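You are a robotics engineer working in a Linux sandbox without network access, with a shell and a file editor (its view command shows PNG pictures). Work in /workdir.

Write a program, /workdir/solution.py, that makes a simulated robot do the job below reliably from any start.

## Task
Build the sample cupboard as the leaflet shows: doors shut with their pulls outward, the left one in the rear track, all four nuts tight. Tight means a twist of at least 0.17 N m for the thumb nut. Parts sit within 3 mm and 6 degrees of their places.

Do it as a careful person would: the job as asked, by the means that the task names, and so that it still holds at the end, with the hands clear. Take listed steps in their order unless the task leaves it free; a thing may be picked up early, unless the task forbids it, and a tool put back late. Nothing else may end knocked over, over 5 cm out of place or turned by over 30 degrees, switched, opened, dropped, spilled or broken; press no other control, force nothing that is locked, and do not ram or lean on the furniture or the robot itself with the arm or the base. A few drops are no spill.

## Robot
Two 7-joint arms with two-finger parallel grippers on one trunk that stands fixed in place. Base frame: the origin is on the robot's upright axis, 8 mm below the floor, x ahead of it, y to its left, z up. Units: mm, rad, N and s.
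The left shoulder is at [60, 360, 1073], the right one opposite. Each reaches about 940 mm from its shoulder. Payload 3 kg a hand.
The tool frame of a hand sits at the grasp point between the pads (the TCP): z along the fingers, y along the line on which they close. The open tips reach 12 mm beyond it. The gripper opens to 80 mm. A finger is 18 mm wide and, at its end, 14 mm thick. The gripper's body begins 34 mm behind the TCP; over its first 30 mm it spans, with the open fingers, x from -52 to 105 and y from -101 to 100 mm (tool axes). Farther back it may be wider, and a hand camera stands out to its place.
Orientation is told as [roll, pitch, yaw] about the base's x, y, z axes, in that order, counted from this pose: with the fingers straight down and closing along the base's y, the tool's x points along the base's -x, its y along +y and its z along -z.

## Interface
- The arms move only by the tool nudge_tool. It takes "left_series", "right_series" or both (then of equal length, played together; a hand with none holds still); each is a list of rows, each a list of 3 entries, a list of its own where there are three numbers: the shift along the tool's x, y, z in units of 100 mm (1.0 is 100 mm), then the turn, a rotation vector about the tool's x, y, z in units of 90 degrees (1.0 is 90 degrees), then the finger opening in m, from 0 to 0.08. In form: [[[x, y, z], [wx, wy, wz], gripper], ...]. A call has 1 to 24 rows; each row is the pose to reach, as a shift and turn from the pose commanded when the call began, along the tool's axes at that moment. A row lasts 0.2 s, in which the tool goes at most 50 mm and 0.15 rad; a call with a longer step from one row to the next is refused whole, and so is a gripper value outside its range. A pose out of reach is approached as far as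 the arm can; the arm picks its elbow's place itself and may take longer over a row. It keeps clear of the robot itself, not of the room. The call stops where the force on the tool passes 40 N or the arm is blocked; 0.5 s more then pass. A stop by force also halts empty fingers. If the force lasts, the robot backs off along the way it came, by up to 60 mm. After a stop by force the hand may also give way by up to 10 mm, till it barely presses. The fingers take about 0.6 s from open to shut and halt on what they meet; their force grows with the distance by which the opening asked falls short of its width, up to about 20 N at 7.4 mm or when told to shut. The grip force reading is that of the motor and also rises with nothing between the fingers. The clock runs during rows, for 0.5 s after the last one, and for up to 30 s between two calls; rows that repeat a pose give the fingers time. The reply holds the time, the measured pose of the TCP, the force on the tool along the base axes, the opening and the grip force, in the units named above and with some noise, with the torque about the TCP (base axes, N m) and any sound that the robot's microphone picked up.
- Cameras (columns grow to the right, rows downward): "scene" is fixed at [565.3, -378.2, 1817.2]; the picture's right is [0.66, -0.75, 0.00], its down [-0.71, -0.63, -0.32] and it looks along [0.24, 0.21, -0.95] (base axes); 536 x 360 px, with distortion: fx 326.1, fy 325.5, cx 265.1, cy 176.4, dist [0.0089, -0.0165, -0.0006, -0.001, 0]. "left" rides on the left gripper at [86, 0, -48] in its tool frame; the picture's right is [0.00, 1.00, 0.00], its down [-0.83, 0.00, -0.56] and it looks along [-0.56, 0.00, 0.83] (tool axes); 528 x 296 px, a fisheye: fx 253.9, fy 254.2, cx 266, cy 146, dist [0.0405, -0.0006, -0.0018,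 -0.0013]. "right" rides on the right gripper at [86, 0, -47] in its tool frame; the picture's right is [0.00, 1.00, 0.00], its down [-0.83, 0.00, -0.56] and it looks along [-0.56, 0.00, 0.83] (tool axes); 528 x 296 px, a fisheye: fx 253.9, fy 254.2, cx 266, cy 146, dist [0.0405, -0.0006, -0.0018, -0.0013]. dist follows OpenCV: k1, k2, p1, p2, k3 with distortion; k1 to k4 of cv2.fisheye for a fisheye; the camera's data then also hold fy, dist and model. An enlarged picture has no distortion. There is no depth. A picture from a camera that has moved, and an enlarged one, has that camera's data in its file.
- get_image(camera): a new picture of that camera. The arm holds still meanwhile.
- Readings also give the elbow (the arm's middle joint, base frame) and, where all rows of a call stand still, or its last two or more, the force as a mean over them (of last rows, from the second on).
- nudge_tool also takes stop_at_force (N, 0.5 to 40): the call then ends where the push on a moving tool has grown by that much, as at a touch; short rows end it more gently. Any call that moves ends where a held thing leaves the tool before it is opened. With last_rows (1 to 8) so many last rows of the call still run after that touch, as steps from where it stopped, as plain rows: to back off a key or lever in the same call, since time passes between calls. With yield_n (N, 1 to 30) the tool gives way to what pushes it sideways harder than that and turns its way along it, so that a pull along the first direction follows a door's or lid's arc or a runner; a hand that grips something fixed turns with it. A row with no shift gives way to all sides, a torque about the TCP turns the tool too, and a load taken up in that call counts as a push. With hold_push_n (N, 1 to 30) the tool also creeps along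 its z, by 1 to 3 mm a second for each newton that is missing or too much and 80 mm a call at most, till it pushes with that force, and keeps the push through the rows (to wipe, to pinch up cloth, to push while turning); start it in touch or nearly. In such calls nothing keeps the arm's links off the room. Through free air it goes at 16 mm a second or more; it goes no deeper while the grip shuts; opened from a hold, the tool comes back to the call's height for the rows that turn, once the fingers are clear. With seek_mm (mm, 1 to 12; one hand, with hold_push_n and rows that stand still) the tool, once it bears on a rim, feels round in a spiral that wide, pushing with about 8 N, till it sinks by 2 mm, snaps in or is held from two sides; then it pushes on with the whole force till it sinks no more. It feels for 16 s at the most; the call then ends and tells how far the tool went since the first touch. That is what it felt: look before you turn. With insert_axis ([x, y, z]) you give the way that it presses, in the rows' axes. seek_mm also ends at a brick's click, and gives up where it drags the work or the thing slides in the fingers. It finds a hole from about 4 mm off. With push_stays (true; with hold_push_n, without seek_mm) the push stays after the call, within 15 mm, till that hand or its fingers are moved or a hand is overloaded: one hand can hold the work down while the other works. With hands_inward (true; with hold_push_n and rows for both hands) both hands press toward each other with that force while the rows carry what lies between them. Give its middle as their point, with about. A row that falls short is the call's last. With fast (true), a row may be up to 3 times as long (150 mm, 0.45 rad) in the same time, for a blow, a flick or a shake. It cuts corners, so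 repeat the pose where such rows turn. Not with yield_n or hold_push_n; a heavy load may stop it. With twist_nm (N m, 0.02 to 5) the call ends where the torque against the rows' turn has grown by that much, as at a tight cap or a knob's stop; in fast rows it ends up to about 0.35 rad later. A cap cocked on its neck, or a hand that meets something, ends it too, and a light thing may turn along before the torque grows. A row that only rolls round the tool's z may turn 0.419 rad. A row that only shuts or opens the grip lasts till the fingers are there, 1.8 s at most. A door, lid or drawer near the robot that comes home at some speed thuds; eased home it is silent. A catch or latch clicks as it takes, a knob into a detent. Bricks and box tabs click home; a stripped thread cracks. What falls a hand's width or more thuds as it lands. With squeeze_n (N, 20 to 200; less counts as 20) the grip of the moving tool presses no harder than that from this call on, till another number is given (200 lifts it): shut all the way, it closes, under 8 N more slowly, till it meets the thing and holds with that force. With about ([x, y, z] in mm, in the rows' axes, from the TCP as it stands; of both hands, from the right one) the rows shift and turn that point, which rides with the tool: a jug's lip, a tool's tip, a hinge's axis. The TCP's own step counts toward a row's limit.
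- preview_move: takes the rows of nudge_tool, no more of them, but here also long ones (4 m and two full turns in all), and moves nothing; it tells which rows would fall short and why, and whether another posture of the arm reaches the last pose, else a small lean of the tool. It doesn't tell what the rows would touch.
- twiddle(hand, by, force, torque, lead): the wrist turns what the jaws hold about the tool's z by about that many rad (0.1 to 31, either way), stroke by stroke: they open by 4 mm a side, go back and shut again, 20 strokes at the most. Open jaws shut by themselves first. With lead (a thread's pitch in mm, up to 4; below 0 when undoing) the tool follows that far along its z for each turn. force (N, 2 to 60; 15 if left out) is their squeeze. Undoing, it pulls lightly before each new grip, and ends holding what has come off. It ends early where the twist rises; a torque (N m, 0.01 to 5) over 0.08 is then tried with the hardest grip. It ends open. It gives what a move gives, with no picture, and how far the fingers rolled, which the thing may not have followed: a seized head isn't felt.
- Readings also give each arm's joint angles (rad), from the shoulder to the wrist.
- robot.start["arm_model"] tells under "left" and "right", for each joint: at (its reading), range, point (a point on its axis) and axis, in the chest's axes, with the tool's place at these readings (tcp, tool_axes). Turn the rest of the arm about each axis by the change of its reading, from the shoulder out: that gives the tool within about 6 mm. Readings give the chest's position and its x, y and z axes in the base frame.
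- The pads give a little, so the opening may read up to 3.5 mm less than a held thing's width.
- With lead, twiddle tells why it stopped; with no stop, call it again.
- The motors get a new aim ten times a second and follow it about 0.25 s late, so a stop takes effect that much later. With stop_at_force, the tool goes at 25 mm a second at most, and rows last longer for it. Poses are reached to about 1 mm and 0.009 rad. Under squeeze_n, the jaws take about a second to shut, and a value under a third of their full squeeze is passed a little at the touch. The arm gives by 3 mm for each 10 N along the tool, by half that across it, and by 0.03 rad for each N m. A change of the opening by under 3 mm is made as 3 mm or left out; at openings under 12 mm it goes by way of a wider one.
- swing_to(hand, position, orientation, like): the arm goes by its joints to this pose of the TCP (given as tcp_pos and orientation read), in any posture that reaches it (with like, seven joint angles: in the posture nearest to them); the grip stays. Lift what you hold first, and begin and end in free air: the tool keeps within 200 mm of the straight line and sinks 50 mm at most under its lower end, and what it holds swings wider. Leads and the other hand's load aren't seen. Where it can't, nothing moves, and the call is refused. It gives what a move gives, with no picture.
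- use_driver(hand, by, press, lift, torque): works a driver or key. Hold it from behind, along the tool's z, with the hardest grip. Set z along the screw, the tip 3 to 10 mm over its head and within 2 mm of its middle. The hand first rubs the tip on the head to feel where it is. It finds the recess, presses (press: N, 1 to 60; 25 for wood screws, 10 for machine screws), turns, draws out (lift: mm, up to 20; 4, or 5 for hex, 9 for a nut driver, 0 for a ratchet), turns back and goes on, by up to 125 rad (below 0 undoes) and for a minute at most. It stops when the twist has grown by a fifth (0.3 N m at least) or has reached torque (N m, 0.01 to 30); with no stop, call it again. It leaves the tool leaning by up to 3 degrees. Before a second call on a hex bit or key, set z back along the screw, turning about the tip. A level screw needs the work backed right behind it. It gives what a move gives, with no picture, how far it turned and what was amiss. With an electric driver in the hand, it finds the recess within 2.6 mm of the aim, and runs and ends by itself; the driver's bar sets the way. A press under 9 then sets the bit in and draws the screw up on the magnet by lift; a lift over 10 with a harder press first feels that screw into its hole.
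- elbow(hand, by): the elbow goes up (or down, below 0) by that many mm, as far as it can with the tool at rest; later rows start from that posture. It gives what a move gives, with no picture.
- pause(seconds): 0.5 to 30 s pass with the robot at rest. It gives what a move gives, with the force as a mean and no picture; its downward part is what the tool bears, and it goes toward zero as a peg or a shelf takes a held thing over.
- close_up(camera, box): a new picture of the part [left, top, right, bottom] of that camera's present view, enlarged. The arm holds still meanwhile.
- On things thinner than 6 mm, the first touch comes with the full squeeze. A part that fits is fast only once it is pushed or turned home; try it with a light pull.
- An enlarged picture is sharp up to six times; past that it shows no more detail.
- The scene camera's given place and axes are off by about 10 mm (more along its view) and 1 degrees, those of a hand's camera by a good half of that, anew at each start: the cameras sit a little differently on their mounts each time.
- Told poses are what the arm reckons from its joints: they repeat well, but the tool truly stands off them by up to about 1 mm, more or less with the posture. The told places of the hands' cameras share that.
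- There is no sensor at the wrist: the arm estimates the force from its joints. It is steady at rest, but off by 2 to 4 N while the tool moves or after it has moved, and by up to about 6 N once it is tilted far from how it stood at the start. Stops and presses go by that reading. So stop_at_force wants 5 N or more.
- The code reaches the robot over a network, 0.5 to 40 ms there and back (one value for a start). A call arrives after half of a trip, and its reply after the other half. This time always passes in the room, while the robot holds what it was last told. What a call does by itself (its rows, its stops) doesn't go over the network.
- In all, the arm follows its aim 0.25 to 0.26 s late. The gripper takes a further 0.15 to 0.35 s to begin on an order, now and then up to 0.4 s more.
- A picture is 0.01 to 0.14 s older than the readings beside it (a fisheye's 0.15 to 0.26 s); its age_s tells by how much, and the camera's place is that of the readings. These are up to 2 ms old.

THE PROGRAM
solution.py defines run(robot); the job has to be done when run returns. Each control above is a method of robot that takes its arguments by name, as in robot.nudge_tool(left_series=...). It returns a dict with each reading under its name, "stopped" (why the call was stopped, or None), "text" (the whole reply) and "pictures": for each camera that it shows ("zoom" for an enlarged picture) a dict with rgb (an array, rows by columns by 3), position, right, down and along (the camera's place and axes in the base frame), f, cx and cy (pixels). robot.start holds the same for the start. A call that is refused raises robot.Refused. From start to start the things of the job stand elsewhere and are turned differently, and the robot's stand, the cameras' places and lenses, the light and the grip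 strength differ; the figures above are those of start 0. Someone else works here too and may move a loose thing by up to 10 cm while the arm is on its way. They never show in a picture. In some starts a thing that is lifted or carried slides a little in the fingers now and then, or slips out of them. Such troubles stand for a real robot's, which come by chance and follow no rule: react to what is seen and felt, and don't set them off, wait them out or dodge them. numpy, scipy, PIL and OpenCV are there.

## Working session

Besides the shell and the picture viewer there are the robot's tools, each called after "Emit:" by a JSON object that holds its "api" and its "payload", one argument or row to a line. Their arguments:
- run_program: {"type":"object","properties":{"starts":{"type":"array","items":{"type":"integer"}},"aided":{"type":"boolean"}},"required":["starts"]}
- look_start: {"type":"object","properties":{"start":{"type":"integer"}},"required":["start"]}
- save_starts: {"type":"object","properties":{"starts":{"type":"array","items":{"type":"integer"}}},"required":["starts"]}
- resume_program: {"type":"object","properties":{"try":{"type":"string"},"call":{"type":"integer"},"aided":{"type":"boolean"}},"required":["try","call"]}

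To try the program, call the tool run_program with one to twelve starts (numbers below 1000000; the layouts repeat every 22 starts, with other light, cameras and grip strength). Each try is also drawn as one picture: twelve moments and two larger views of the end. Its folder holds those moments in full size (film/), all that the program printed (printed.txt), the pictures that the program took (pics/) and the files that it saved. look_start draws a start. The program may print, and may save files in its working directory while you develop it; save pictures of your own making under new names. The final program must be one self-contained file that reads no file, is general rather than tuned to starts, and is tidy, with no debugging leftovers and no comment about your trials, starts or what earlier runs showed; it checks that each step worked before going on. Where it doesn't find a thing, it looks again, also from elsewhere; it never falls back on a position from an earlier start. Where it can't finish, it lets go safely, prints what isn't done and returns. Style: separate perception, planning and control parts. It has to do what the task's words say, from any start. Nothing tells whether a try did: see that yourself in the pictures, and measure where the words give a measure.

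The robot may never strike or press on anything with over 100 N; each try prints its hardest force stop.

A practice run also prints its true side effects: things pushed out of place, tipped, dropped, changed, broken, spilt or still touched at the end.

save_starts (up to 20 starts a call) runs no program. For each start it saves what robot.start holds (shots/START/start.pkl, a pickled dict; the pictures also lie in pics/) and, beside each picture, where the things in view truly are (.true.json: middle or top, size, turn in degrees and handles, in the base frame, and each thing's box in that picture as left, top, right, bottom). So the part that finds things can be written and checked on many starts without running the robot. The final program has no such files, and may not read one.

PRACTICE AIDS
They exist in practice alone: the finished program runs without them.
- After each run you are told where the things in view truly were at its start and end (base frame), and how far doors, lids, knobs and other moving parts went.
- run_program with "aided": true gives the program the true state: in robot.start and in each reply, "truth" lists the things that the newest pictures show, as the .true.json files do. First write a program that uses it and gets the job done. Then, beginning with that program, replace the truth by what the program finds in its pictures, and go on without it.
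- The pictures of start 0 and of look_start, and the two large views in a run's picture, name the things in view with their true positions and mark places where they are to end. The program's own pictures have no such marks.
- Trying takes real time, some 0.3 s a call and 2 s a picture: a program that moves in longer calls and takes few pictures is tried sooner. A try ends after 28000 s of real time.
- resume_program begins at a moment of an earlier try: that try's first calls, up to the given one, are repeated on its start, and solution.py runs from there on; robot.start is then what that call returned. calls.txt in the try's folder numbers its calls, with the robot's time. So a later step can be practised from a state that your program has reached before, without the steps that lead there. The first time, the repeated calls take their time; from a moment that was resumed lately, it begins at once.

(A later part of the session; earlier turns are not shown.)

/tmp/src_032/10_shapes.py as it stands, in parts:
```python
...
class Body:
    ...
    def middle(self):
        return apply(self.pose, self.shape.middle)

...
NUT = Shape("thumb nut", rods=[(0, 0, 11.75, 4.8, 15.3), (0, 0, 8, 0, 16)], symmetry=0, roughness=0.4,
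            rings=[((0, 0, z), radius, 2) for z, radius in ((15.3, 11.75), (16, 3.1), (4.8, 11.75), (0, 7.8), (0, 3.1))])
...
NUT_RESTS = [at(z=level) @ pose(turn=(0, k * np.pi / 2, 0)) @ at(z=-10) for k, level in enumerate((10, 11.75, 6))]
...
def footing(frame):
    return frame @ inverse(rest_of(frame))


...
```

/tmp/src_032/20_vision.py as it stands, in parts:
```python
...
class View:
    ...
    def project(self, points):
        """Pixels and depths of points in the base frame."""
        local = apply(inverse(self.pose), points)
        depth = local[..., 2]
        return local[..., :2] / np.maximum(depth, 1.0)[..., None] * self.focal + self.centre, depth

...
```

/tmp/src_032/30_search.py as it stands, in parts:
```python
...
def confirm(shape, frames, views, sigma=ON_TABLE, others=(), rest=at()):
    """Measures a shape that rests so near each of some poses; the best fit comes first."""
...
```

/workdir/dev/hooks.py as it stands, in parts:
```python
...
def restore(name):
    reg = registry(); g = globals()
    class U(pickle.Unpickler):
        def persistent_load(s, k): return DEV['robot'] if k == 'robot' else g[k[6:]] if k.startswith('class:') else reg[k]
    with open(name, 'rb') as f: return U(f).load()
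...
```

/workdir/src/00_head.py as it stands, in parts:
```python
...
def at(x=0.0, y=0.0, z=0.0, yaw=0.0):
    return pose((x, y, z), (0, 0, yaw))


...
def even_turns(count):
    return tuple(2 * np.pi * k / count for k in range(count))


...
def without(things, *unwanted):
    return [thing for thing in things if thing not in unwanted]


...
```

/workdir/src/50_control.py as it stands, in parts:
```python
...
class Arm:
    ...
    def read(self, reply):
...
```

```bash
cd /workdir && cat src/40_plan.py
```

```text
# ======================================================================
# Planning: reach and free ways
# ======================================================================

FULL_STRETCH = 715.0    # shoulder to wrist, a little short of the straight arm
TRAVEL_GAP = 10.0       # kept to the things on the way
WALL_GAP = 170.0        # planned between the elbow's middle and the wall
ELBOW_PLAY = 120.0      # how far the elbow may stray from its planned place on the way
ARM_GAP = 25.0          # kept between the arms
STROKE_STEP = 0.14
DETOURS = ((450, 200, -20), (400, 50, 40), (480, 320, -60), (330, 150, 80))     # ahead of, inside and above the shoulder


def hand_bodies(tool, gap):
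    return [Body(shape, tool) for shape in (fingers(round(gap)), PALM, CAMERA)]


class Posture:
    """How an arm stands to hold its tool at a pose: elbow up, but leaning away from a near wall."""

    def __init__(self, arm, tool):
        self.arm, self.tool = arm, tool
        upper, lower = np.hypot(UPPER_ARM_LENGTH, ELBOW_OFFSET), np.hypot(FOREARM_LENGTH, ELBOW_OFFSET)
        axis = tool[:3, 2]
        flange = tool[:3, 3] - WRIST_TO_TCP * axis
        self.forearm = unit(flange - arm.shoulder)
        for _ in range(3):
            self.outward = unit(self.forearm - (self.forearm @ axis) * axis)
            self.wrist = flange - WRIST_OFFSET * self.outward
            self.stretch = np.linalg.norm(self.wrist - arm.shoulder)
            ahead = (self.wrist - arm.shoulder) / self.stretch
            above = unit(UP - ahead[2] * ahead)
            to_elbow = min(upper, (upper ** 2 - lower ** 2 + self.stretch ** 2) / (2 * self.stretch))
            rise = np.sqrt(max(0.0, upper ** 2 - to_elbow ** 2))
            aside = np.cross(above, ahead)
            lack = WALL_GAP - arm.wall_gap(arm.shoulder + to_elbow * ahead + rise * above)
            swivel = np.clip(lack / max(1.0, rise * aside @ arm.wall[:3, 1]), 0, 0.7)
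            above = np.cos(swivel) * above - np.sin(swivel) * aside
            dip = np.arctan2(rise, self.stretch - to_elbow) + np.arctan(ELBOW_OFFSET / FOREARM_LENGTH)
            self.forearm = np.cos(dip) * ahead - np.sin(dip) * above
        climb = np.arctan2(rise, to_elbow) + np.arctan(ELBOW_OFFSET / UPPER_ARM_LENGTH)
        self.upper_arm = np.cos(climb) * ahead + np.sin(climb) * above
        self.elbow = arm.shoulder + to_elbow * ahead + rise * above
        self.bend = np.arctan2(self.forearm @ self.outward, self.forearm @ axis)
        self.roll = wrap(np.arctan2(self.outward @ tool[:3, 1], -self.outward @ tool[:3, 0]) - np.mean(arm.roll_range))
        self.spare_roll = np.ptp(arm.roll_range) / 2 - abs(self.roll)
        # Below zero, the posture comes too near the shoulder, the wall or the end of a joint.
        self.spare = min((self.stretch - 265) / 100, (self.stretch * ahead[0] - 110) / 100, (FULL_STRETCH - self.stretch) / 30,
                         self.bend - 0.25, self.spare_roll - 0.2, (arm.wall_gap(self.elbow) - WALL_GAP + 20) / 100)
        self.effort = (max(0.0, self.stretch - 670) / 40) ** 2 + max(0.0, 0.7 - self.spare_roll) + max(0.0, 0.6 - self.bend)

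    def bodies(self, gap):
        """The hand first, the upper arm last."""
        forearm = along(self.wrist, self.forearm, self.arm.sign * np.cross(self.tool[:3, 2], self.outward))
        upper_arm = along(self.arm.shoulder, self.upper_arm, unit(np.cross(self.upper_arm, UP)))
        return hand_bodies(self.tool, gap) + [Body(WRIST, forearm @ pose(turn=(np.pi / 2, 0, 0))),
                                              Body(FOREARM, forearm), Body(UPPER_ARM, upper_arm)]


def plan_swivel(arm, rows):
    """Joint angles to swivel through before the rows, and for how many of them the elbow then keeps near its plan."""
    planned, now = [Posture(arm, row).elbow for row in rows], arm.chain.forward(arm.joints)[1]
    play = max(ELBOW_PLAY, np.linalg.norm(now - Posture(arm, arm.aim).elbow) + 20)
    least = min(ELBOW_SIZE, arm.wall_gap(now) - 1)

    def course(start):
        joints, stray = start, 0.0
        for count, (row, wanted) in enumerate(zip(rows, planned)):
            joints, elbow = arm.chain.reach(joints, row)
            stray = np.linalg.norm(elbow - wanted)
            if stray > play or arm.wall_gap(elbow) < least or not arm.chain.allows(joints):
                return 1000 * (len(rows) - count) + stray, count
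        return stray + max(0.0, WALL_GAP - arm.wall_gap(elbow)) + 45 * (start is not arm.joints), len(rows)

    options = [(*course(arm.joints), [])]
    for sign in SIGNS if options[0][0] > 55 else ():
        swivel = []
        for joints, elbow in arm.chain.swivels(arm.joints, sign):
            if arm.wall_gap(elbow) < least or not arm.chain.allows(joints):
                break
            swivel = [*swivel, joints]
            options.append((*course(joints), swivel))
    _, count, swivel = min(options, key=lambda option: option[0] + 3 * len(option[2]))
    return swivel, count


class Space:
    """Where an arm can go with its fingers so far open and a load, given in the tool's frame."""

    def __init__(self, arm, obstacles, gap, load=None, other_arm=(), arm_gap=ARM_GAP):
        self.arm, self.gap, self.load, self.arm_gap = arm, gap, load, arm_gap
        self.obstacles = Solids(obstacles)
        self.other_arm = Solids(other_arm) if other_arm else None
        self.spare = 0.0

    def _bodies(self, posture):
        loads = [Body(self.load.shape, raised(posture.tool, -sag) @ self.load.pose) for sag in (0, SAG) if self.load]
        return loads + posture.bodies(self.gap)

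    def admitting(self, tool):
        """Widens the limits, if need be, so that the arm may leave this pose."""
        posture = Posture(self.arm, tool)
        self.spare = min(0.0, posture.spare - 0.05)
        if self.other_arm:
            self.arm_gap = min(self.arm_gap, Solids(self._bodies(posture)).clearance(self.other_arm, 99) - 8)
        return self

    def strain(self, tool, margin=TRAVEL_GAP):
        """The posture's effort; infinite where it is out of reach or comes nearer to a thing than margin."""
        posture = Posture(self.arm, tool)
        if posture.spare < self.spare:
            return np.inf
        bodies = self._bodies(posture)
        if Solids(bodies[:-1]).clearance(self.obstacles, margin) < margin:
            return np.inf
        if self.other_arm and Solids(bodies).clearance(self.other_arm, self.arm_gap) < self.arm_gap:
            return np.inf
        return posture.effort

    def clear_above(self, tool, least=0.0):
        """The lowest pose, straight above tool by least or more, from which the arm can travel."""
        for height in least + np.arange(0.0, 200.0, 12.0):
            if self.strain(raised(tool, height), TRAVEL_GAP + 1) < np.inf:
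                return raised(tool, height)
        return None

    def _leg(self, start, end):
        """Close poses on the straight way, turning the way round that the wrist allows; None if blocked."""
        if max(distance(start, end)) < 1e-6:
            return []
        if self.strain(end) == np.inf:
            return None
        leg = between(start, end, 22, 0.07)
        rolls = [Posture(self.arm, frame).roll for frame in [start, *leg[::6], end]]
        extra = 2 * np.pi * np.round((np.unwrap(rolls)[-1] - rolls[-1]) / (2 * np.pi))
        if extra:
            leg = [spun(stepped(start, step_between(start, end) * share), extra * share)
                   for share in np.linspace(0, 1, 81)[1:]]
        free = all(self.strain(frame) < np.inf for first in (3, 1, 2, 0) for frame in leg[first::4])
        return leg if free else None

    def _stops(self, start, end):
        """Stops for ways up, across and down, the shortest ways first."""
        def over(frame, height, pull):
            inward = unit((self.arm.shoulder - frame[:3, 3])[:2]) * pull
            near = Posture(self.arm, frame).stretch < 600
            return at(*(0 * inward if near else inward), height - frame[2, 3]) @ frame

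        low, high = sorted((start[2, 3], end[2, 3]))
        arcs = [(high + rise, pull) for rise, pull in sorted(itertools.product((0, 45, 90, 140, 200), (0, 30, 70)), key=sum)]
        for height, pull in arcs:
            up, down = over(start, height, pull), over(end, height, pull)
            for turning_place in ([], [placed(up, down[:3, 3])], [placed(down, up[:3, 3])]):
                yield [up, *turning_place, down]
        for rise, pull in itertools.product((0, 70, 140, 210), (0, 50)):
            up, down = (over(frame, max(frame[2, 3], low + rise), pull) for frame in (start, end))
            for spot in DETOURS:
                hub = self.arm.before_shoulder(*spot)[:3, 3]
                yield [up, placed(up, hub), placed(down, hub), down]

    def stroke(self, tool, angle):
        """Close poses on a free turn about the tool's axis, by angle if there is room, in the sense that tightens."""
        def free(sign):
            turned = (tool @ at(yaw=sign * STROKE_STEP * k) for k in range(1, 40))
            return list(itertools.takewhile(lambda frame: self.strain(frame, 1.0) < np.inf, turned))

        frames, count = [*free(-1)[::-1], tool, *free(1)], round(angle / STROKE_STEP) + 1
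        first = max(0, len(frames) - count) // 2
        return frames[first:first + count]

    def route(self, start, end):
        """A free way as a list of close poses; None if there is none."""
        known = {}
        for stops in self._stops(start, end) if self.strain(end) < np.inf else ():
            frames = []
            for here, there in zip([start, *stops], [*stops, end]):
                key = here.tobytes() + there.tobytes()
                if key not in known:
                    known[key] = self._leg(here, there)
                if known[key] is None:
                    break
                frames += known[key]
            else:
                return frames
        return None


# ======================================================================
# Planning: grasps
# ======================================================================

TILTS = (0.0, 0.15, -0.15, 0.3, -0.3, 0.45, -0.45, 0.6, -0.6)
STEEP_TILTS = (*TILTS, 0.8, -0.8, 1.0, -1.0, 1.2, -1.2)
LEANS = tuple(sorted(np.linspace(-0.44, 0.44, 23), key=abs))
LOOKOUT = 55.0          # how far over a grasp the hand takes its last look


@dataclass
class Handling:
    """How a kind of part is taken.

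    spots are where the pads' middle may go and levels how high, best first; at a pinch
    the pads go anywhere within leeway of the middle. yaws tell how the hand may be turned there.
    tilts are about the line on which the fingers close and stay in the grasp. leans are across
    it: they only add reach, and the part takes them on as it comes free after lift mm.
    socket is how deep it comes set in a slot or on a peg.
    """
    thickness: float
    opening: float
    spots: list
    levels: tuple
    lift: float
    yaws: tuple = (0.0, np.pi)
    tilts: tuple = TILTS
    leans: tuple = (0.0,)
    socket: float = 0.0
    leeway: float = 0.0


def panel_handling(shape, offsets):
    return Handling(8, 34, [(x, 0) for x in offsets], shape.height - np.array([26, 18, 8]), 34,
                    leans=LEANS, socket=21, leeway=shape.high[0] - 12)


HANDLING = {
    BASE: Handling(14, 36, [(0, 0)], (FLOOR + 14.5,), 0, (np.pi / 2, -np.pi / 2), TILTS[:3]),
    POST: Handling(26, 40, [(0, 0)], POST_HEIGHT - np.array([16, 8, 32]), 45, even_turns(4), STEEP_TILTS, socket=25),
    BACK: panel_handling(BACK, (0, 30, -30)),
    SIDE: panel_handling(SIDE, (0, 15, -15)),
    DIVIDER: panel_handling(DIVIDER, (10, -10, 20, -20, 28, -28)),
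    DOOR: panel_handling(DOOR, (0, 20, -20)),
    SHELF: Handling(5, 24, [(x, 36.5 * s) for x in (0, 20, -20, 45, -45, 70, -70) for s in SIGNS], (18, 22), 40,
                    tilts=TILTS[:3], leans=LEANS, leeway=90),
    TOP: Handling(14, 44, [(0, 0)], (35, 39), 30, leeway=24),
    NUT: Handling(24, 42, [(0, 0)], (9.5, 11.5, 13.5), 30, even_turns(32)),
}
# How a fallen nut is tipped: the hand's turn on it, and its tilt as it takes the nut and as it leaves it.
TIPPINGS = ((0, 0.8, -0.4), (np.pi, -0.4, 0.8))


@dataclass
class Transfer:
    """How an arm takes a part to a goal.

    grasp and pick are the tool's poses on the part, as held and as taken: with a lean, or so
    many mm aside. A part that isn't set down level is left at the pose poise over its place.
    """
    arm: object
    grasp: np.ndarray
    cost: float
    part: Body = None
    pick: np.ndarray = None
    goal: np.ndarray = None
    lean: float = 0.0
    aside: float = 0.0
    poise: np.ndarray = field(default_factory=at)

    def approach(self, length):
        """The tool's pose so far short of the pick, on the steepest way on which the fingers straddle the part."""
        pick = self.part.pose @ self.pick
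        closing = (pick @ pose(turn=(-self.lean, 0, 0)))[:3, 1]
        return at(*length * unit(UP - closing[2] * closing)) @ pick

    @property
    def outcome(self):
        """The part as it will have settled."""
        return Body(self.part.shape, self.goal @ inverse(self.poise) @ rest_of(self.poise))


def tool_on(spot, level, yaw, tilt):
    """The tool's pose with the pads' middle at that spot and level."""
    return at(*spot, level, yaw) @ pose(turn=(0, tilt, 0)) @ FINGERS_DOWN @ at(z=-PAD_MIDDLE)


@cache
def grasps_of(shape, tilts):
    """(grasp, cost) for each way to hold a shape with the palm clear of it."""
    handling, found = HANDLING[shape], []
    for (rank, spot), level, yaw, tilt in itertools.product(enumerate(handling.spots), handling.levels, handling.yaws, tilts):
        grasp = tool_on(spot, level, yaw, tilt)
        if clearance(hand_bodies(grasp, 0)[1:], [Body(shape, at())]) > 4:
            found.append((grasp, 0.1 * rank + 0.06 * (level - handling.levels[0]) + 0.5 * abs(tilt) + 3 * tilt ** 2))
    return found


def footings_of(nut):
    """A nut's footing, seen from the nut; one that rests on a face has it any way round."""
    rest = rest_of(nut.pose)
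    return [inverse(rest) @ at(yaw=yaw) for yaw in even_turns(1 if rest is NUT_RESTS[1] else 17)]


def tippings(arms, nut):
    """The ways to tip a fallen nut so far that it settles a quarter turn nearer to upright."""
    for arm, foot, (yaw, before, after) in itertools.product(arms, footings_of(nut), TIPPINGS):
        grasp = foot @ tool_on((0, 0), 14, yaw, before)
        yield Transfer(arm, grasp, 0.0, poise=tool_on((0, 0), 15, yaw, after) @ inverse(grasp))


def extractions(arms, part):
    """Unusual ways, drawn by lot, to get a part out of a tight corner as it is, with the pads' edge if need be."""
    handling, lots = HANDLING[part.shape], random.Random(0)
    play, footings = (handling.opening - handling.thickness) / 2 - 1.5, footings_of(part)
    for arm in arms * 8000:
        shares = offset, tilt, short, aside, lean = [lots.uniform(-1, 1) for _ in range(5)]
        yaw, poise = lots.choice(handling.yaws), at()
< truncated lines 306-317 >
...transfers):
    return sorted(transfers, key=lambda transfer: transfer.cost)


class Site:
    """How the arms can take up and set down a kind of part among some obstacles."""

    def __init__(self, arms, shape, obstacles):
        self.shape, self.handling, self.obstacles = shape, HANDLING[shape], obstacles
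        self.spaces = {arm: Space(arm, obstacles, self.handling.opening) for arm in arms}
        self.known = {}

    def all_transfers(self, square=False):
        """Each usual grasp with each arm; square ones have no tilt."""
        grasps = grasps_of(self.shape, (0.0,) if square else self.handling.tilts)
        return cheapest_first(Transfer(arm, *grasp) for grasp in grasps for arm in self.spaces)

    def effort(self, arm, way, height, margin):
        """What it takes to come from that height down a way, which gives the pose at each; infinite if it can't be done."""
        space, tool = self.spaces[arm], way(0)
        key = (arm, np.int32(np.round(100 * tool)).tobytes(), height)
            strain = 0.0
            for level in (0, height, 15, 35):
                strain = strain if strain == np.inf else max(strain, space.strain(way(level), margin))
            if strain < np.inf and space.clear_above(way(height)) is None:
                strain = np.inf
            if strain < np.inf:
                posture, crossing = Posture(arm, tool), max(0.0, -arm.sign * tool[1, 3]) / 250
                room = Solids(posture.bodies(0)[1:5]).clearance(space.obstacles, TRAVEL_GAP)
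                strain += 0.02 * abs(posture.roll) + crossing ** 2 + 0.04 * (TRAVEL_GAP - room)
            self.known[key] = strain

    def taking(self, transfers, part, margin=2.0):
        """Those of the transfers that can begin at this part, each with its own lean or the least that reaches."""
        flips = [flip for flip in flips_of(self.shape) if self.shape is NUT or tilt_of(part.pose @ flip) < 2.3]
        for transfer, flip in itertools.product(transfers, flips):
            pads = flip @ transfer.grasp @ at(z=PAD_MIDDLE)
            starts = (replace(transfer, part=part, lean=lean, pick=pads @ pose(turn=(lean, 0, 0)) @ at(0, transfer.aside, -PAD_MIDDLE))
                      for lean in ([transfer.lean] if transfer.lean else self.handling.leans))
            start = next((start for start in starts if Posture(start.arm, part.pose @ start.pick).spare > 0.1), None)
            if start and clearance(hand_bodies(start.pick, self.handling.opening), [Body(self.shape, at())], 1) >= 1:
                start.cost += self.effort(start.arm, start.approach, LOOKOUT, margin) + 5 * abs(start.lean)
                if start.cost < np.inf:
                    yield start

    def putting(self, transfers, place, hover):
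        """Those of the transfers that can end at this place, however the part's symmetry lets it be turned."""
        for transfer in transfers:
            for goal in (place @ at(yaw=yaw) @ transfer.poise for yaw in even_turns(self.shape.symmetry or 8)):
                put = goal @ transfer.grasp
                effort = self.effort(transfer.arm, partial(raised, put), hover, 1.0)
                if effort < np.inf and Posture(transfer.arm, raised(put, hover)).spare > 0.1:
                    yield replace(transfer, goal=goal, cost=transfer.cost + effort)

    def first_with_route(self, transfers, hover):
        """The cheapest of the transfers for which the laden arm has a free way, or None."""
        for transfer in cheapest_first(transfers)[:12]:
            laden = Space(transfer.arm, without(self.obstacles, transfer.part), self.handling.thickness,
                          Body(self.shape, inverse(transfer.grasp)))
            ends = [laden.clear_above(transfer.approach(0), self.handling.lift),
                    laden.clear_above(transfer.goal @ transfer.grasp, hover)]
            if all(end is not None for end in ends) and laden.route(*ends) is not None:
                return transfer
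        return None


def seatings(site, seat, base):
    """The transfers that can end in a seat on a base at that pose, with no part chosen yet."""
    place = raised(base @ seat.pose, seat.drop)
    found = cheapest_first(site.putting(site.all_transfers(seat.shape is NUT), place, seat.hover - seat.drop))
    return list({(transfer.arm, id(transfer.grasp)): transfer for transfer in found[::-1]}.values())[::-1]


def plan_fittings(arms, seats, parts, base, obstacles):
    """For each seat on a base at that pose, the easiest transfer of one of the parts, or None."""
    site = Site(arms, seats[0].shape, obstacles)
    sources = {part: Site(arms, part.shape, without(obstacles, part)) for part in parts if not is_fallen(part)}
    plans = {}
    for seat in seats:
        ends = seatings(site, seat, base)
        plans[seat] = site.first_with_route([transfer for part in sources for transfer in sources[part].taking(ends, part)],
                                            seat.hover - seat.drop)
    return plans


def plan_dragging(arms, scene, workplace):
    """The easiest way to draw the bare base to the workplace, or None."""
    site = Site(arms, BASE, without(scene.obstacles, scene.base))
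    return next(iter(cheapest_first(site.putting(site.taking(site.all_transfers(), scene.base), workplace, 0))), None)


# ======================================================================
# Planning: where to look from
# ======================================================================

STANDS = ((150, 190), (210, 190), (270, 210), (330, 240), (410, 270))    # a camera's distance and height


@dataclass(eq=False)
class Station:
    """A tool pose for looking at something from a bearing."""
    tool: np.ndarray
    bearing: float
    worth: float

    def worth_beside(self, others):
        """What it adds to the best match among other stations."""
        return self.worth * max(other.worth * (0.02 + abs(np.sin(self.bearing - other.bearing))) for other in others)


def plan_stations(space, probes, blockers, stands):
    """For each bearing, the best tool pose from which the camera sees some of each set of points."""
    camera, points = space.arm.camera, np.concatenate(probes)
    splits = np.cumsum([len(probe) for probe in probes])[:-1]
    middle = np.mean([(probe.min(0) + probe.max(0)) / 2 for probe in probes], axis=0)
    stations = []
    for bearing in even_turns(24):
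        options = []
        for (reach, height), swivel, pitch in itertools.product(stands, (0, 0.45, -0.45), (0.3, 0)):
            tool = (at(*middle, yaw=bearing) @ at(-reach, 0, height, swivel) @ pose(turn=(0, -pitch, 0))
                    @ FINGERS_DOWN @ at(*-camera.mount[:3, 3]))
            if len(options) < 5 and space.strain(tool, 2 * TRAVEL_GAP) < 1:
                shares = [seen.mean() for seen in np.split(camera.would_see(tool, points, blockers), splits)]
                options.append(Station(tool, bearing, np.prod(shares) ** (1 / len(shares)) / np.hypot(reach, height)))
        stations += sorted((option for option in options if option.worth > 0), key=lambda option: option.worth)[-1:]
    return stations


def probes_on(*bodies):
    """Some points on the bodies' edges."""
    points = np.concatenate([apply(body.pose, body.shape.edges_from(np.array([1e3, 0, 1e3]))[0]) for body in bodies])
    return points[np.random.default_rng(0).permutation(len(points))[:80]]


# ======================================================================
# Planning: room to work in
# ======================================================================

EASY_REACH = 740.0
EDGE_GAP = 8.0          # kept to the table's front edge
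NUT_ROOM = 35.0         # what a tilted hand needs between a nut and the cupboard
CREEP = 6.0             # how far the cupboard may shift while it is worked on
RACK_PLAY = 40.0        # how far the rack may be drawn nearer to reach its last panel
LYING_POST = pose((-POST_HEIGHT / 2, 0, POST.high[0]), (0, np.pi / 2, 0))


def obstacles_at(seat, base, scene):
    """What will stand on the table, with the base at that pose, when it is the seat's turn."""
    done = [other for step in itertools.takewhile(lambda step: seat not in step, STEPS) for other in step]
    return ([Body(BASE, base), *scene.fixtures, *scene.room] + [Body(other.shape, base @ other.pose) for other in done]
            + [part for part in scene.loose if all(part.shape is not other.shape for other in done)])


def overreach(arms, points):
    reach = np.array([np.linalg.norm((points - arm.shoulder)[:, :2], axis=1) for arm in arms])
    return ((reach - EASY_REACH).clip(0) / 60) ** 2


def swept(body, frame):
    return [Body(body.shape, between_frame) for between_frame in between(body.pose, frame, 25, 0.1)]


def is_in_the_way(nut, base, workplace):
    return clearance([nut], [Body(BASE, workplace)]) < NUT_ROOM or clearance([nut], swept(base, workplace)) < 6


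def can_wait(arms, part, seats, workplace, scene):
    """Whether the part can go to one of the seats in its turn, even if the cupboard has crept towards it by then."""
    base = at(*CREEP * unit((part.middle - workplace[:3, 3])[:2])) @ workplace
    return scene.is_on_table(part) and any(plan_fittings(arms, seats, [part], base, obstacles_at(seats[0], base, scene)).values())


def plan_workplace(arms, scene, movable):
    """Where to draw the bare base so that both arms reach it and the shelf; the movable nuts may make way."""
    base = scene.base
    others = without(scene.obstacles, base, *movable, *scene.room[:1])
    gaps = [min(NUT_ROOM, clearance([base], [other]) - 0.5) for other in others]

    shelf, = scene.spare(SHELF)
    room = 120 + 50 * np.sqrt(overreach(arms, shelf.middle[None] - (50, 0, 0)).min())

    def cost(frame):
        there = [Body(BASE, frame)]
        length, angle = distance(base.pose, frame)
        return (overreach(arms, apply(frame, np.c_[ROD_PLACES, np.zeros(4)])).sum()
                + ((room - clearance(there, [shelf], room)) / 25) ** 2
                + ((80 - clearance(there, without(scene.spare(NUT), *movable), 80)) / 20) ** 2
                + 0.3 * sum(clearance(there, [nut]) < NUT_ROOM for nut in movable) + 0.002 * length + angle)

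    frames = []
    for aside, yaw in itertools.product(range(-100, 101, 20), (0, -0.07, 0.07, -0.15, 0.15)):
        frame = spun(at(*aside * scene.corner[:3, 1]) @ base.pose, yaw)
        spare = scene.edge_gap(Body(BASE, frame)) - EDGE_GAP
        frames += [at(*-ahead * scene.corner[:3, 0]) @ frame for ahead in np.linspace(min(0, spare), spare, 8)]
    for frame in sorted(frames, key=cost):
        if (all(clearance([Body(BASE, frame)], [other]) >= gap for other, gap in zip(others, gaps))
                and clearance(swept(base, frame), others) >= min(6.0, *gaps) and plan_dragging(arms, scene, frame)):
            return frame
    return base.pose


def free_sockets(scene, part):
    """Where a panel may be left in the rack, or the top on its bearer: (pose, crampedness)."""
    carrier, = (body for body in scene.fixtures if body.shape is (BEARER if part.shape is TOP else RACK))
    slots = [at(x, y, RACK_FLOOR) for y in RACK_SLOTS for x in np.linspace(*span(2 * RACK.high[0] - part.shape.high[0]), 7)]
    for socket in [at(z=BEARER.height)] if part.shape is TOP else slots:
        gap = clearance([Body(part.shape, carrier.pose @ socket)], without(scene.things, part, carrier))
        if gap > 4:
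            yield carrier.pose @ socket, 4 / gap


def free_spots(scene, part, workplace):
    """Where a part may be left clear of all things, and of the base on its way to the workplace: (pose, crampedness)."""
    if TOP_SEAT in scene.fitted:
        for spot in (scene.fitted[TOP_SEAT].pose @ at(100 * s, 0, 11) for s in SIGNS):
            if clearance([Body(part.shape, spot)], scene.loose) > 20:
                yield spot, 0.0
    others = without(scene.obstacles, part, *scene.cupboard, scene.room[0])
    racks = [Body(RACK, rack.pose @ at(y=-RACK_PLAY)) for rack in others if rack.shape is RACK]
    neighbours = [(Solids([Body(BASE, workplace)]), 55, 130), (Solids(others + swept(scene.base, workplace)), 12, 35),
                  (Solids(racks), -RACK_PLAY / 4, 30), (Solids(scene.room[1:]), 40, 110)]    # least and wished gap
    aside = apply(inverse(scene.corner), scene.extent)[:, 1]
    rest = LYING_POST if part.shape is POST and tilt_of(part.pose) > 0.8 else at()
    for ahead, y, yaw in itertools.product(range(24, 420, 12), np.arange(aside.min() - 30, aside.max() + 30, 20),
                                           [0] if part.shape is NUT else (0, 0.25, -0.25, np.pi / 2)):
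        there = Body(part.shape, at(*apply(scene.corner, (ahead, y, 0)), yaw=yaw_of(workplace) + yaw) @ rest)
        solids, wants = Solids([there]), [max(0.0, (65 if is_fallen(part) else 25) - scene.edge_gap(there)) / 33]
        for neighbour, least, wish in neighbours:
            if max(wants) < 1:
                wants.append((wish - solids.clearance(neighbour, wish)) / (wish - least))
        if max(wants) < 1:
            yield there.pose, np.square(wants).sum()


def plan_parking(arms, part, seats, workplace, scene):
    """A transfer to a free spot from where the part can go to one of the seats in its turn, or None."""
    def leads_on(transfer):
        return not is_fallen(transfer.outcome) or any(now.taking(tippings(arms, transfer.outcome), transfer.outcome))

    def beginnings():
        yield now.taking(tippings(arms, part) if is_fallen(part) else now.all_transfers(), part)
        yield itertools.islice(now.taking(cheapest_first(extractions(arms, part)), part, 1.0), 150)

    def spots_for(starts):
        rated = []
        for spot, cramped in choice if starts and ends else ():
            beyond = overreach({start.arm for start in starts}, spot[None, :3, 3]).min()
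            if beyond < 4:
                rated.append((cramped + beyond + distance(part.pose, spot)[0] / 1000, spot))
        return [spot for _, spot in sorted(rated, key=lambda rating: rating[0])]

    now = Site(arms, part.shape, without(scene.obstacles, part))
    later = Site(arms, part.shape, without(obstacles_at(seats[0], workplace, scene), part))
    ends = cheapest_first(end for seat in seats for end in seatings(later, seat, workplace))
    choice = list(free_sockets(scene, part) if part.shape in (TOP, *PANELS) else free_spots(scene, part, workplace))
    for starts in map(cheapest_first, beginnings()):
        for dearest, spot in itertools.product((1.0, np.inf), spots_for(starts)):
            if any(end.cost < dearest for end in later.taking(ends, Body(part.shape, spot))):
                transfers = itertools.islice(filter(leads_on, now.putting(starts, spot, LOOKOUT)), 60)
                transfer = now.first_with_route([t for t in transfers if t.cost < starts[0].cost + dearest], LOOKOUT)
                if transfer:
                    return transfer
    return None
```

```bash
cd /workdir && for s in runs/0{1,2}* runs/03[0-3]* runs/036*; do [ -f $s/dbg.txt ] && grep -q SLIP $s/dbg.txt && { echo $s; grep -E "SLIP|  found|nowhere" $s/dbg.txt | sed -E 's/\|[^)]*\)/)/g; s/\.[0-9]//g; s/ c[0-9]+\]/]/' | cut -c1-110 | head -6; }; done 2>/dev/null | head -90
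```

```text
runs/016_start141
[419 585s] SLIP (813 204 773) (812 207 739) stopped in row 7 (left hand): the held thing left the tool; the co
[428 597s]   found rack (775 285 729) (776 285 729)
[428 597s]   found divider (684 248 739) (688 245 739)
[428 597s]   found side panel (812 207 739) (817 207 739)
[428 597s]   found door (738 344 738) (740 342 738)
[428 597s]   found door (799 349 739) (802 349 739)
runs/018_start144
[568 721s] SLIP (789 -69 938) (864 -70 730) stopped in row 7 (right hand): the held thing left the tool; the c
[584 739s] SLIP (856 -74 926) (861 -74 730) stopped in row 5 (right hand): the held thing left the tool; the c
[600 753s]   found shelf (861 -74 730) (837 -94 730)
[651 818s] SLIP (626 96 928) (742 307 739) stopped in row 10 (left hand): the held thing left the tool; the co
[712 878s]   found door (754 239 732) (642 -91 732)
runs/018_start152
[127 152s] SLIP (552 138 857) (570 185 738) stopped in row 4 (right hand): the held thing left the tool; the c
[145 178s]   found thumb nut (570 185 738) (511 94 737)
[169 217s]   found thumb nut (511 94 737) (541 47 737)
runs/024_start141
[577 754s] SLIP (723 -71 942) (848 -110 729) stopped in row 8 (right hand): the held thing left the tool; the 
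[593 769s]   found shelf (848 -110 729) (772 -85 729)
runs/024_start152
[90 92s] SLIP (571 185 830) (571 185 738) stopped in row 5 (right hand): the held thing left the tool; the com
[108 116s]   found thumb nut (571 185 738) (551 176 737)
[140 162s]   found thumb nut (551 176 737) (562 182 737)
[173 207s]   found thumb nut (562 182 737) (620 -105 737)
runs/026_start152
[101 93s]   found thumb nut (572 186 737) (572 184 737)
[115 120s] SLIP (571 185 825) (571 185 737)
[132 137s]   found thumb nut (571 185 737) (602 199 737)
runs/028_start152
[89 86s] SLIP (570 185 769) (571 185 738)
[106 103s]   found thumb nut (571 185 738) (574 195 750)
[187 261s]   found thumb nut (777 -214 737) (777 -213 738)
[216 293s]   found thumb nut (779 -222 737) (777 -214 738)
[245 323s]   found thumb nut (775 -215 737) (776 -215 739)
[274 354s]   found thumb nut (775 -216 737) (993 -319 739)
runs/030_start155
[130 190s] SLIP (811 -313 926) (566 111 738)
[146 198s]   found thumb nut (811 -313 738) (809 -308 739)
[533 750s] SLIP (589 -44 918) (626 237 746)
[576 799s]   found divider (588 -44 753) (643 -157 753)
runs/030_start163
[483 694s] SLIP (811 208 773) (812 207 739)
[495 708s]   found side panel (775 284 730) (775 285 731)
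runs/030_start164
[176 282s] SLIP (802 152 788) (802 152 747)
[184 291s]   found shelf (802 152 747) (795 151 748)
runs/031_start155
[533 749s] SLIP (589 -44 920) (626 237 747)
[584 812s]   found divider (588 -44 753) (556 -41 769)
runs/032_start167
[312 437s] SLIP (593 -284 790) (593 -284 747)
[324 451s]   found corner post (593 -284 747) (593 -283 747)
runs/032_start168
[263 459s] SLIP (431 37 941) (583 -188 745)
[284 488s]   found corner post (431 37 745) (458 -1 748)
runs/032_start176
[269 389s] SLIP (585 82 957) (645 -310 759)
[320 455s]   found corner post (584 82 762) (587 2 776)
[332 477s] SLIP (588 1 937) (587 2 775)
[344 490s]   found corner post (587 2 775) (593 7 794)
runs/036_start198
[87 100s] SLIP (583 -207 779) (583 -207 749)
[100 108s]   found thumb nut (583 -207 749) (584 -208 749)
[260 401s] SLIP (694 74 798) (765 -297 760)
runs/036_start202
[92 115s] SLIP (415 -245 827) (461 -140 747)
[280 285s] TROUBLE the thumb nut is nowhere to be seen search
[297 325s] SLIP (486 2 777) (486 2 747)
[316 345s]   found thumb nut (486 2 747) (460 31 763)
```

```bash
cd /workdir && cat > /tmp/t.py <<'EOF'
exec(open('/workdir/dev/vis.py').read())
fs=sorted(glob.glob('/workdir/runs/036_start202/measure_*.pkl'))
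ims=[]
for i,f in enumerate(fs[:4]):
    d=restore(f); sc,part,views=d['scene'],d['part'],d['views']
    others=without(sc.things,part); place=footing(part.pose)
    out=[]
    for rest,turns in zip(NUT_RESTS,(1,8,1)):
        sigma = (3, 3, 0.7, 1e-3, 1e-3, 0.25 if turns > 1 else 1e-3)
        fit=confirm(NUT, [place @ at(yaw=yaw) for yaw in even_turns(turns)], views, sigma, others, rest)[0]
        out.append(round(fit.score,2))
    print(f[-8:],out)
    v=views[0]; p=v.project(part.middle[None])[0][0].astype(int)
    im=np.clip(v.image,0,255).astype(np.uint8)[max(0,p[1]-70):p[1]+70,max(0,p[0]-70):p[0]+70,::-1]
    cv2.imwrite('/tmp/v%d.png'%i,cv2.resize(im,(280,280)))
EOF
python3 /tmp/t.py; python3 mont.py /tmp/m.png 4 1 /tmp/v[0-3].png; grep -n "^SEEN\|^NUT_SEEN" src/*; sed -n '/^def dullness/,/^def fit_nut/p;/^def confirm/,/^$/p' src/30_search.py src/20_vision.py
```

```text
0084.pkl [0.78, 0.5, 0.55]
0292.pkl [0.8, 0.53, 0.42]
0323.pkl [0.81, 0.62, 0.88]
0337.pkl [0.73, 0.62, 0.89]
src/30_search.py:9:SEEN = 0.5                                      # the least score of a thing that is there
src/30_search.py:10:NUT_SEEN = 0.6                                  # the same for a nut, whose outline is short
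def dullness(nut, view, others):
    """From 0 to 1: how well a nut's knob shows duller than the ground all round it."""
    def warmth(frame, *rings):
        points = np.concatenate([apply(frame @ at(yaw=yaw), rings) for yaw in even_turns(16)])
        return view.colours(points, [nut, *others]) @ WARMTH

    knob, ground = warmth(nut.pose, (7.5, 0, 17), (12.7, 0, 10), (10, 0, 3.9)), warmth(footing(nut.pose), (20, 0, 0))
    return float(np.mean(np.median(knob) < DULL * ground)) if min(len(knob), len(ground)) >= 5 else 0.0


def confirm(shape, frames, views, sigma=ON_TABLE, others=(), rest=at()):
def confirm(shape, frames, views, sigma=ON_TABLE, others=(), rest=at()):
    """Measures a shape that rests so near each of some poses; the best fit comes first."""
    """Measures a shape that rests so near each of some poses; the best fit comes first."""
    fits = []
    fits = []
    for frame in frames:
    for frame in frames:
        body = Body(shape, frame @ rest)
        body = Body(shape, frame @ rest)
        chosen = best_views(body, views)
        chosen = best_views(body, views)
        fit = locate(body, chosen, sigma, others, frame)
        fit = locate(body, chosen, sigma, others, frame)
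        if shape is SHELF:      # it has few edges to go by
        if shape is SHELF:      # it has few edges to go by
            fit.score *= max((plainness(Body(shape, fit.pose), view, others) for view in chosen), default=0.0)
            fit.score *= max((plainness(Body(shape, fit.pose), view, others) for view in chosen), default=0.0)
        fits.append(fit)
        fits.append(fit)
    return sorted(fits, key=lambda fit: -fit.score)
    return sorted(fits, key=lambda fit: -fit.score)



def fit_nut(place, views, others):
```

View /tmp/m.png

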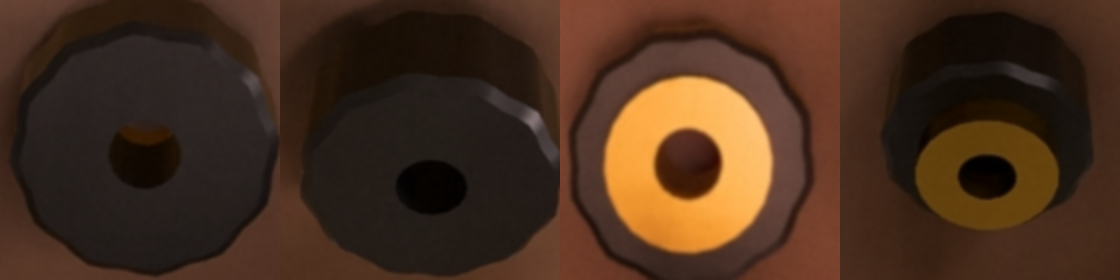

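```bash
cd /workdir && sed -n 1,135p src/30_search.py; sed -n '/^def take_stock/,$p' src/30_search.py; grep -n "def colours" -A8 src/20_vision.py
```

```text
# ======================================================================
# Perception: finding things on the table
# ======================================================================

CELL = 3.0
CHART_CORNER = np.array([240.0, -900.0])
CHART_SIZE = np.array([330, 600])
ON_TABLE = (4, 4, 0.2, 0.001, 0.001, 0.03)      # sigma of a thing that a chart has shown
SEEN = 0.5                                      # the least score of a thing that is there
NUT_SEEN = 0.6                                  # the same for a nut, whose outline is short
WARMTH = np.array([1.0, 0.0, -0.7])             # weighs red, green and blue
DULL = 0.55                                     # a nut has less than this share of its ground's warmth


class Chart:
    """The edges of several views, laid on level planes above the table."""

    def __init__(self, views, table):
        self.views, self.table = views, table
        self.layer = cache(self._layer)

    def edges(self, height):
        """The edge points and their normals, were they all at this height."""
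        points, normals = [], []
        for view in self.views:
            pixels, angles = view.edges
            here = view.on_plane(pixels, self.table + height)
            ahead = view.on_plane(pixels + np.c_[-np.sin(angles), np.cos(angles)], self.table + height)
            inside = ((here > CHART_CORNER) & (here < CHART_CORNER + CELL * (CHART_SIZE - 1))).all(1)
            points.append(here[inside])
            normals.append(unit((ahead - here)[inside, ::-1] * (1, -1)))
        return np.concatenate(points), np.concatenate(normals)

    def _layer(self, height):
        """For each direction and cell, how much nearer an edge is than usual thereabouts."""
        points, normals = self.edges(height)
        cells = np.round((points - CHART_CORNER) / CELL).astype(int)
        distances = np.float32(distance_maps(cells, np.arctan2(normals[:, 1], normals[:, 0]), CHART_SIZE))
        return np.int16([near - 0.7 * cv2.blur(near, (15, 15)) for near in 100 / (1 + (distances / 1.3) ** 2)])

    def _peaks(self, rates, yaws, count):
        """The places of the best cells, some way apart."""
        places = []
        for _ in range(count):
            y, x = np.unravel_index(rates.argmax(), rates.shape)
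            places.append(at(*(CHART_CORNER + CELL * np.array([x, y])), self.table, yaws[y, x]))
            cv2.circle(rates, (int(x), int(y)), 5, 0, -1)
        return places

    def search(self, group, count):
        """The likeliest places of a group of bodies, where its level edges show both lengthwise and across."""
        points, normals = level_edges(group)
        kinds = np.abs(normals).argmax(1)
        pad = int(np.linalg.norm(points[:, :2], axis=1).max() / CELL) + 2
        layers = {z: np.pad(self.layer(z), ((0, 0), (pad, pad), (pad, pad))) for z in set(points[:, 2])}
        width, length = CHART_SIZE
        best, yaws = np.zeros((length, width), np.int16), np.zeros((length, width))
        for yaw in even_turns(int(2 * np.pi * pad / 2.5) + 1):
            shifts = np.round(apply(at(yaw=yaw), points)[:, :2] / CELL).astype(int) + pad
            totals = np.zeros((2, length, width), np.int16)
            for kind, (x, y), k, z in zip(kinds, shifts, direction_of(apply(at(yaw=yaw), normals)), points[:, 2]):
                totals[kind] += layers[z][k, y:y + length, x:x + width]
            total = totals[0] + totals[1] + np.minimum(*totals)
            yaws[total > best] = yaw
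            best = np.maximum(best, total)
        return self._peaks(best, yaws, count)

    def dull_spots(self, count):
        """The likeliest places of a nut: spots of its size that lack the warm colour round them."""
        x, y = CHART_CORNER[:, None, None] + CELL * np.array(np.meshgrid(*map(np.arange, CHART_SIZE)))
        best = np.zeros(x.shape)
        for view in self.views:
            pixels, depth = view.project(np.dstack([x, y, np.full(x.shape, self.table + 10)]))
            warmth = np.uint8((view.sample(pixels) @ WARMTH).clip(0, 255))
            dull = np.float32(warmth < DULL * cv2.medianBlur(warmth, 21))
            spots = cv2.GaussianBlur(dull, (0, 0), 2.5) - cv2.GaussianBlur(dull, (0, 0), 6)
            best = np.maximum(best, spots * view.holds(pixels, depth))
        return self._peaks(best, 0 * best, count)

    def lines(self, angle, inside):
        """Offsets along a direction, and how long a stretch of edge crosses it at each."""
        points, normals = inside
        ahead, aside = np.array([np.cos(angle), np.sin(angle)]), np.array([-np.sin(angle), np.cos(angle)])
        points = points[np.abs(normals @ aside) < 0.15]
        offsets = np.arange(-1300.0, 1300.0, CELL)
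        filled = np.histogram2d(points @ ahead, points @ aside, (offsets, offsets[::3]))[0] > 0
        return offsets[1:-1], 3 * CELL * (filled[1:] | filled[:-1]).sum(1)

    def table_corner(self, corners):
        """The table's front left corner, x pointing to its back; corners are those of things on it."""
        points, normals = self.edges(0)

        def fronts(angle):
            offsets, lengths = self.lines(angle, (points, normals))
            room = apply(at(yaw=-angle), corners)[:, 0].min() - offsets
            return offsets, lengths * ((room > 0) & (room < 200))

        angle = max(np.arange(-0.5, 0.5, 0.004), key=lambda angle: fronts(angle)[1].max())
        offsets, lengths = fronts(angle)
        nearest, leftmost = apply(at(yaw=-angle), corners)[:, 0].min(), apply(at(yaw=-angle), corners)[:, 1].max()
        front = max(offsets[lengths > max(400, 0.7 * lengths.max())], default=nearest)
        behind = points @ (np.cos(angle), np.sin(angle)) > front
        offsets, lengths = self.lines(angle + np.pi / 2, (points[behind], normals[behind]))
        lengths = lengths * ((offsets > leftmost + 50) & (offsets < leftmost + 300))
        left = min(offsets[lengths > max(180, 0.7 * lengths.max())], default=leftmost + 100)
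        return at(yaw=angle) @ at(front, left, self.table)


def level_edges(group):
    """Points on the group's level edges that show from above, as many lengthwise as across, with their normals."""
    points = np.concatenate([apply(body.pose, body.shape.edges[0]) for body in group])
    tangents = np.concatenate([body.shape.edges[1] @ body.pose[:3, :3].T for body in group])
    keep = (np.abs(tangents[:, 2]) < 0.05) & (points[:, 2] > 0.5)
    for body in group:
        into = inverse(body.pose)
        keep &= ~body.shape.hides(apply(into, points + UP), apply(into, 1e6 * UP), 0.1)
    points, tangents = points[keep], tangents[keep]
    points[:, 2] = 2 * np.round(points[:, 2] / 2)
    kinds, random = np.abs(tangents).argmax(1), np.random.default_rng(0)
    chosen = np.concatenate([random.permutation(np.flatnonzero(kinds == kind))[:70] for kind in (0, 1)])
    return points[chosen], np.cross(tangents[chosen], UP)


def best_views(body, views, count=2):
    """The views that show most of a body."""
    probes = apply(body.pose, (body.shape.corners + body.shape.middle) / 2)
    worth = {view: view.sees(probes).mean() ** 2 * view.focal / np.linalg.norm(view.pose[:3, 3] - body.middle)
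             for view in views}
    return [view for view in sorted(views, key=worth.get, reverse=True)[:count] if worth[view] > 0]


def plainness(shelf, view, others):
    """From 0 to 1: how well the shelf's face shows as one colour that stands out from the ground all round it."""
    face = list(itertools.product((-120, -108, -60, 0, 60, 108, 120), (-20, 0, 20), [9]))
    ground = [*itertools.product((-137, 137), range(-36, 37, 9), [4]), *itertools.product(range(-120, 121, 30), (-47, 47), [4])]
def take_stock(scene, tiles, far_views):
    """Adds to the scene what it lacks and the views show; tells whether the kit is complete then."""
    chart = Chart(tiles, scene.table)
    for group in KIT:
        if not any(thing.shape is group[0].shape for thing in scene.things):
            for body in find_group(chart, group, scene.things) or ():
                (scene.fixtures if body.shape in (RACK, STAND) else scene.loose).append(body)
                if body.shape is TOP:
                    scene.fixtures.append(Body(BEARER, raised(body.pose, -BEARER.height)))
    corner = chart.table_corner(scene.extent)
    if scene.spare(SHELF) and not any(thing.shape is LEAFLET for thing in scene.fixtures):
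        scene.fixtures += filter(None, [find_leaflet(far_views, scene.spare(SHELF)[0], corner, scene.things)])
    scene.loose += find_nuts(chart, len(NUT_SEATS) - len(scene.spare(NUT)), scene.things,
                             lambda point: np.linalg.norm(point - scene.base.middle) < 500)
    scene.furnish(chart.table_corner(scene.extent))
    return len(scene.loose) == sum(map(len, STEPS))


67:    def colours(self, points, bodies=()):
68-        """The colours of those points that are in sight."""
69-        return self.sample(self.project(points[self.sees(points, bodies)])[0])
70-
71-    def rays(self, pixels):
72-        return (pixels - self.centre) / self.focal @ self.pose[:3, :2].T + self.pose[:3, 2]
73-
74-    def on_plane(self, pixels, height):
75-        """Where the pixels' rays meet a level plane."""
```

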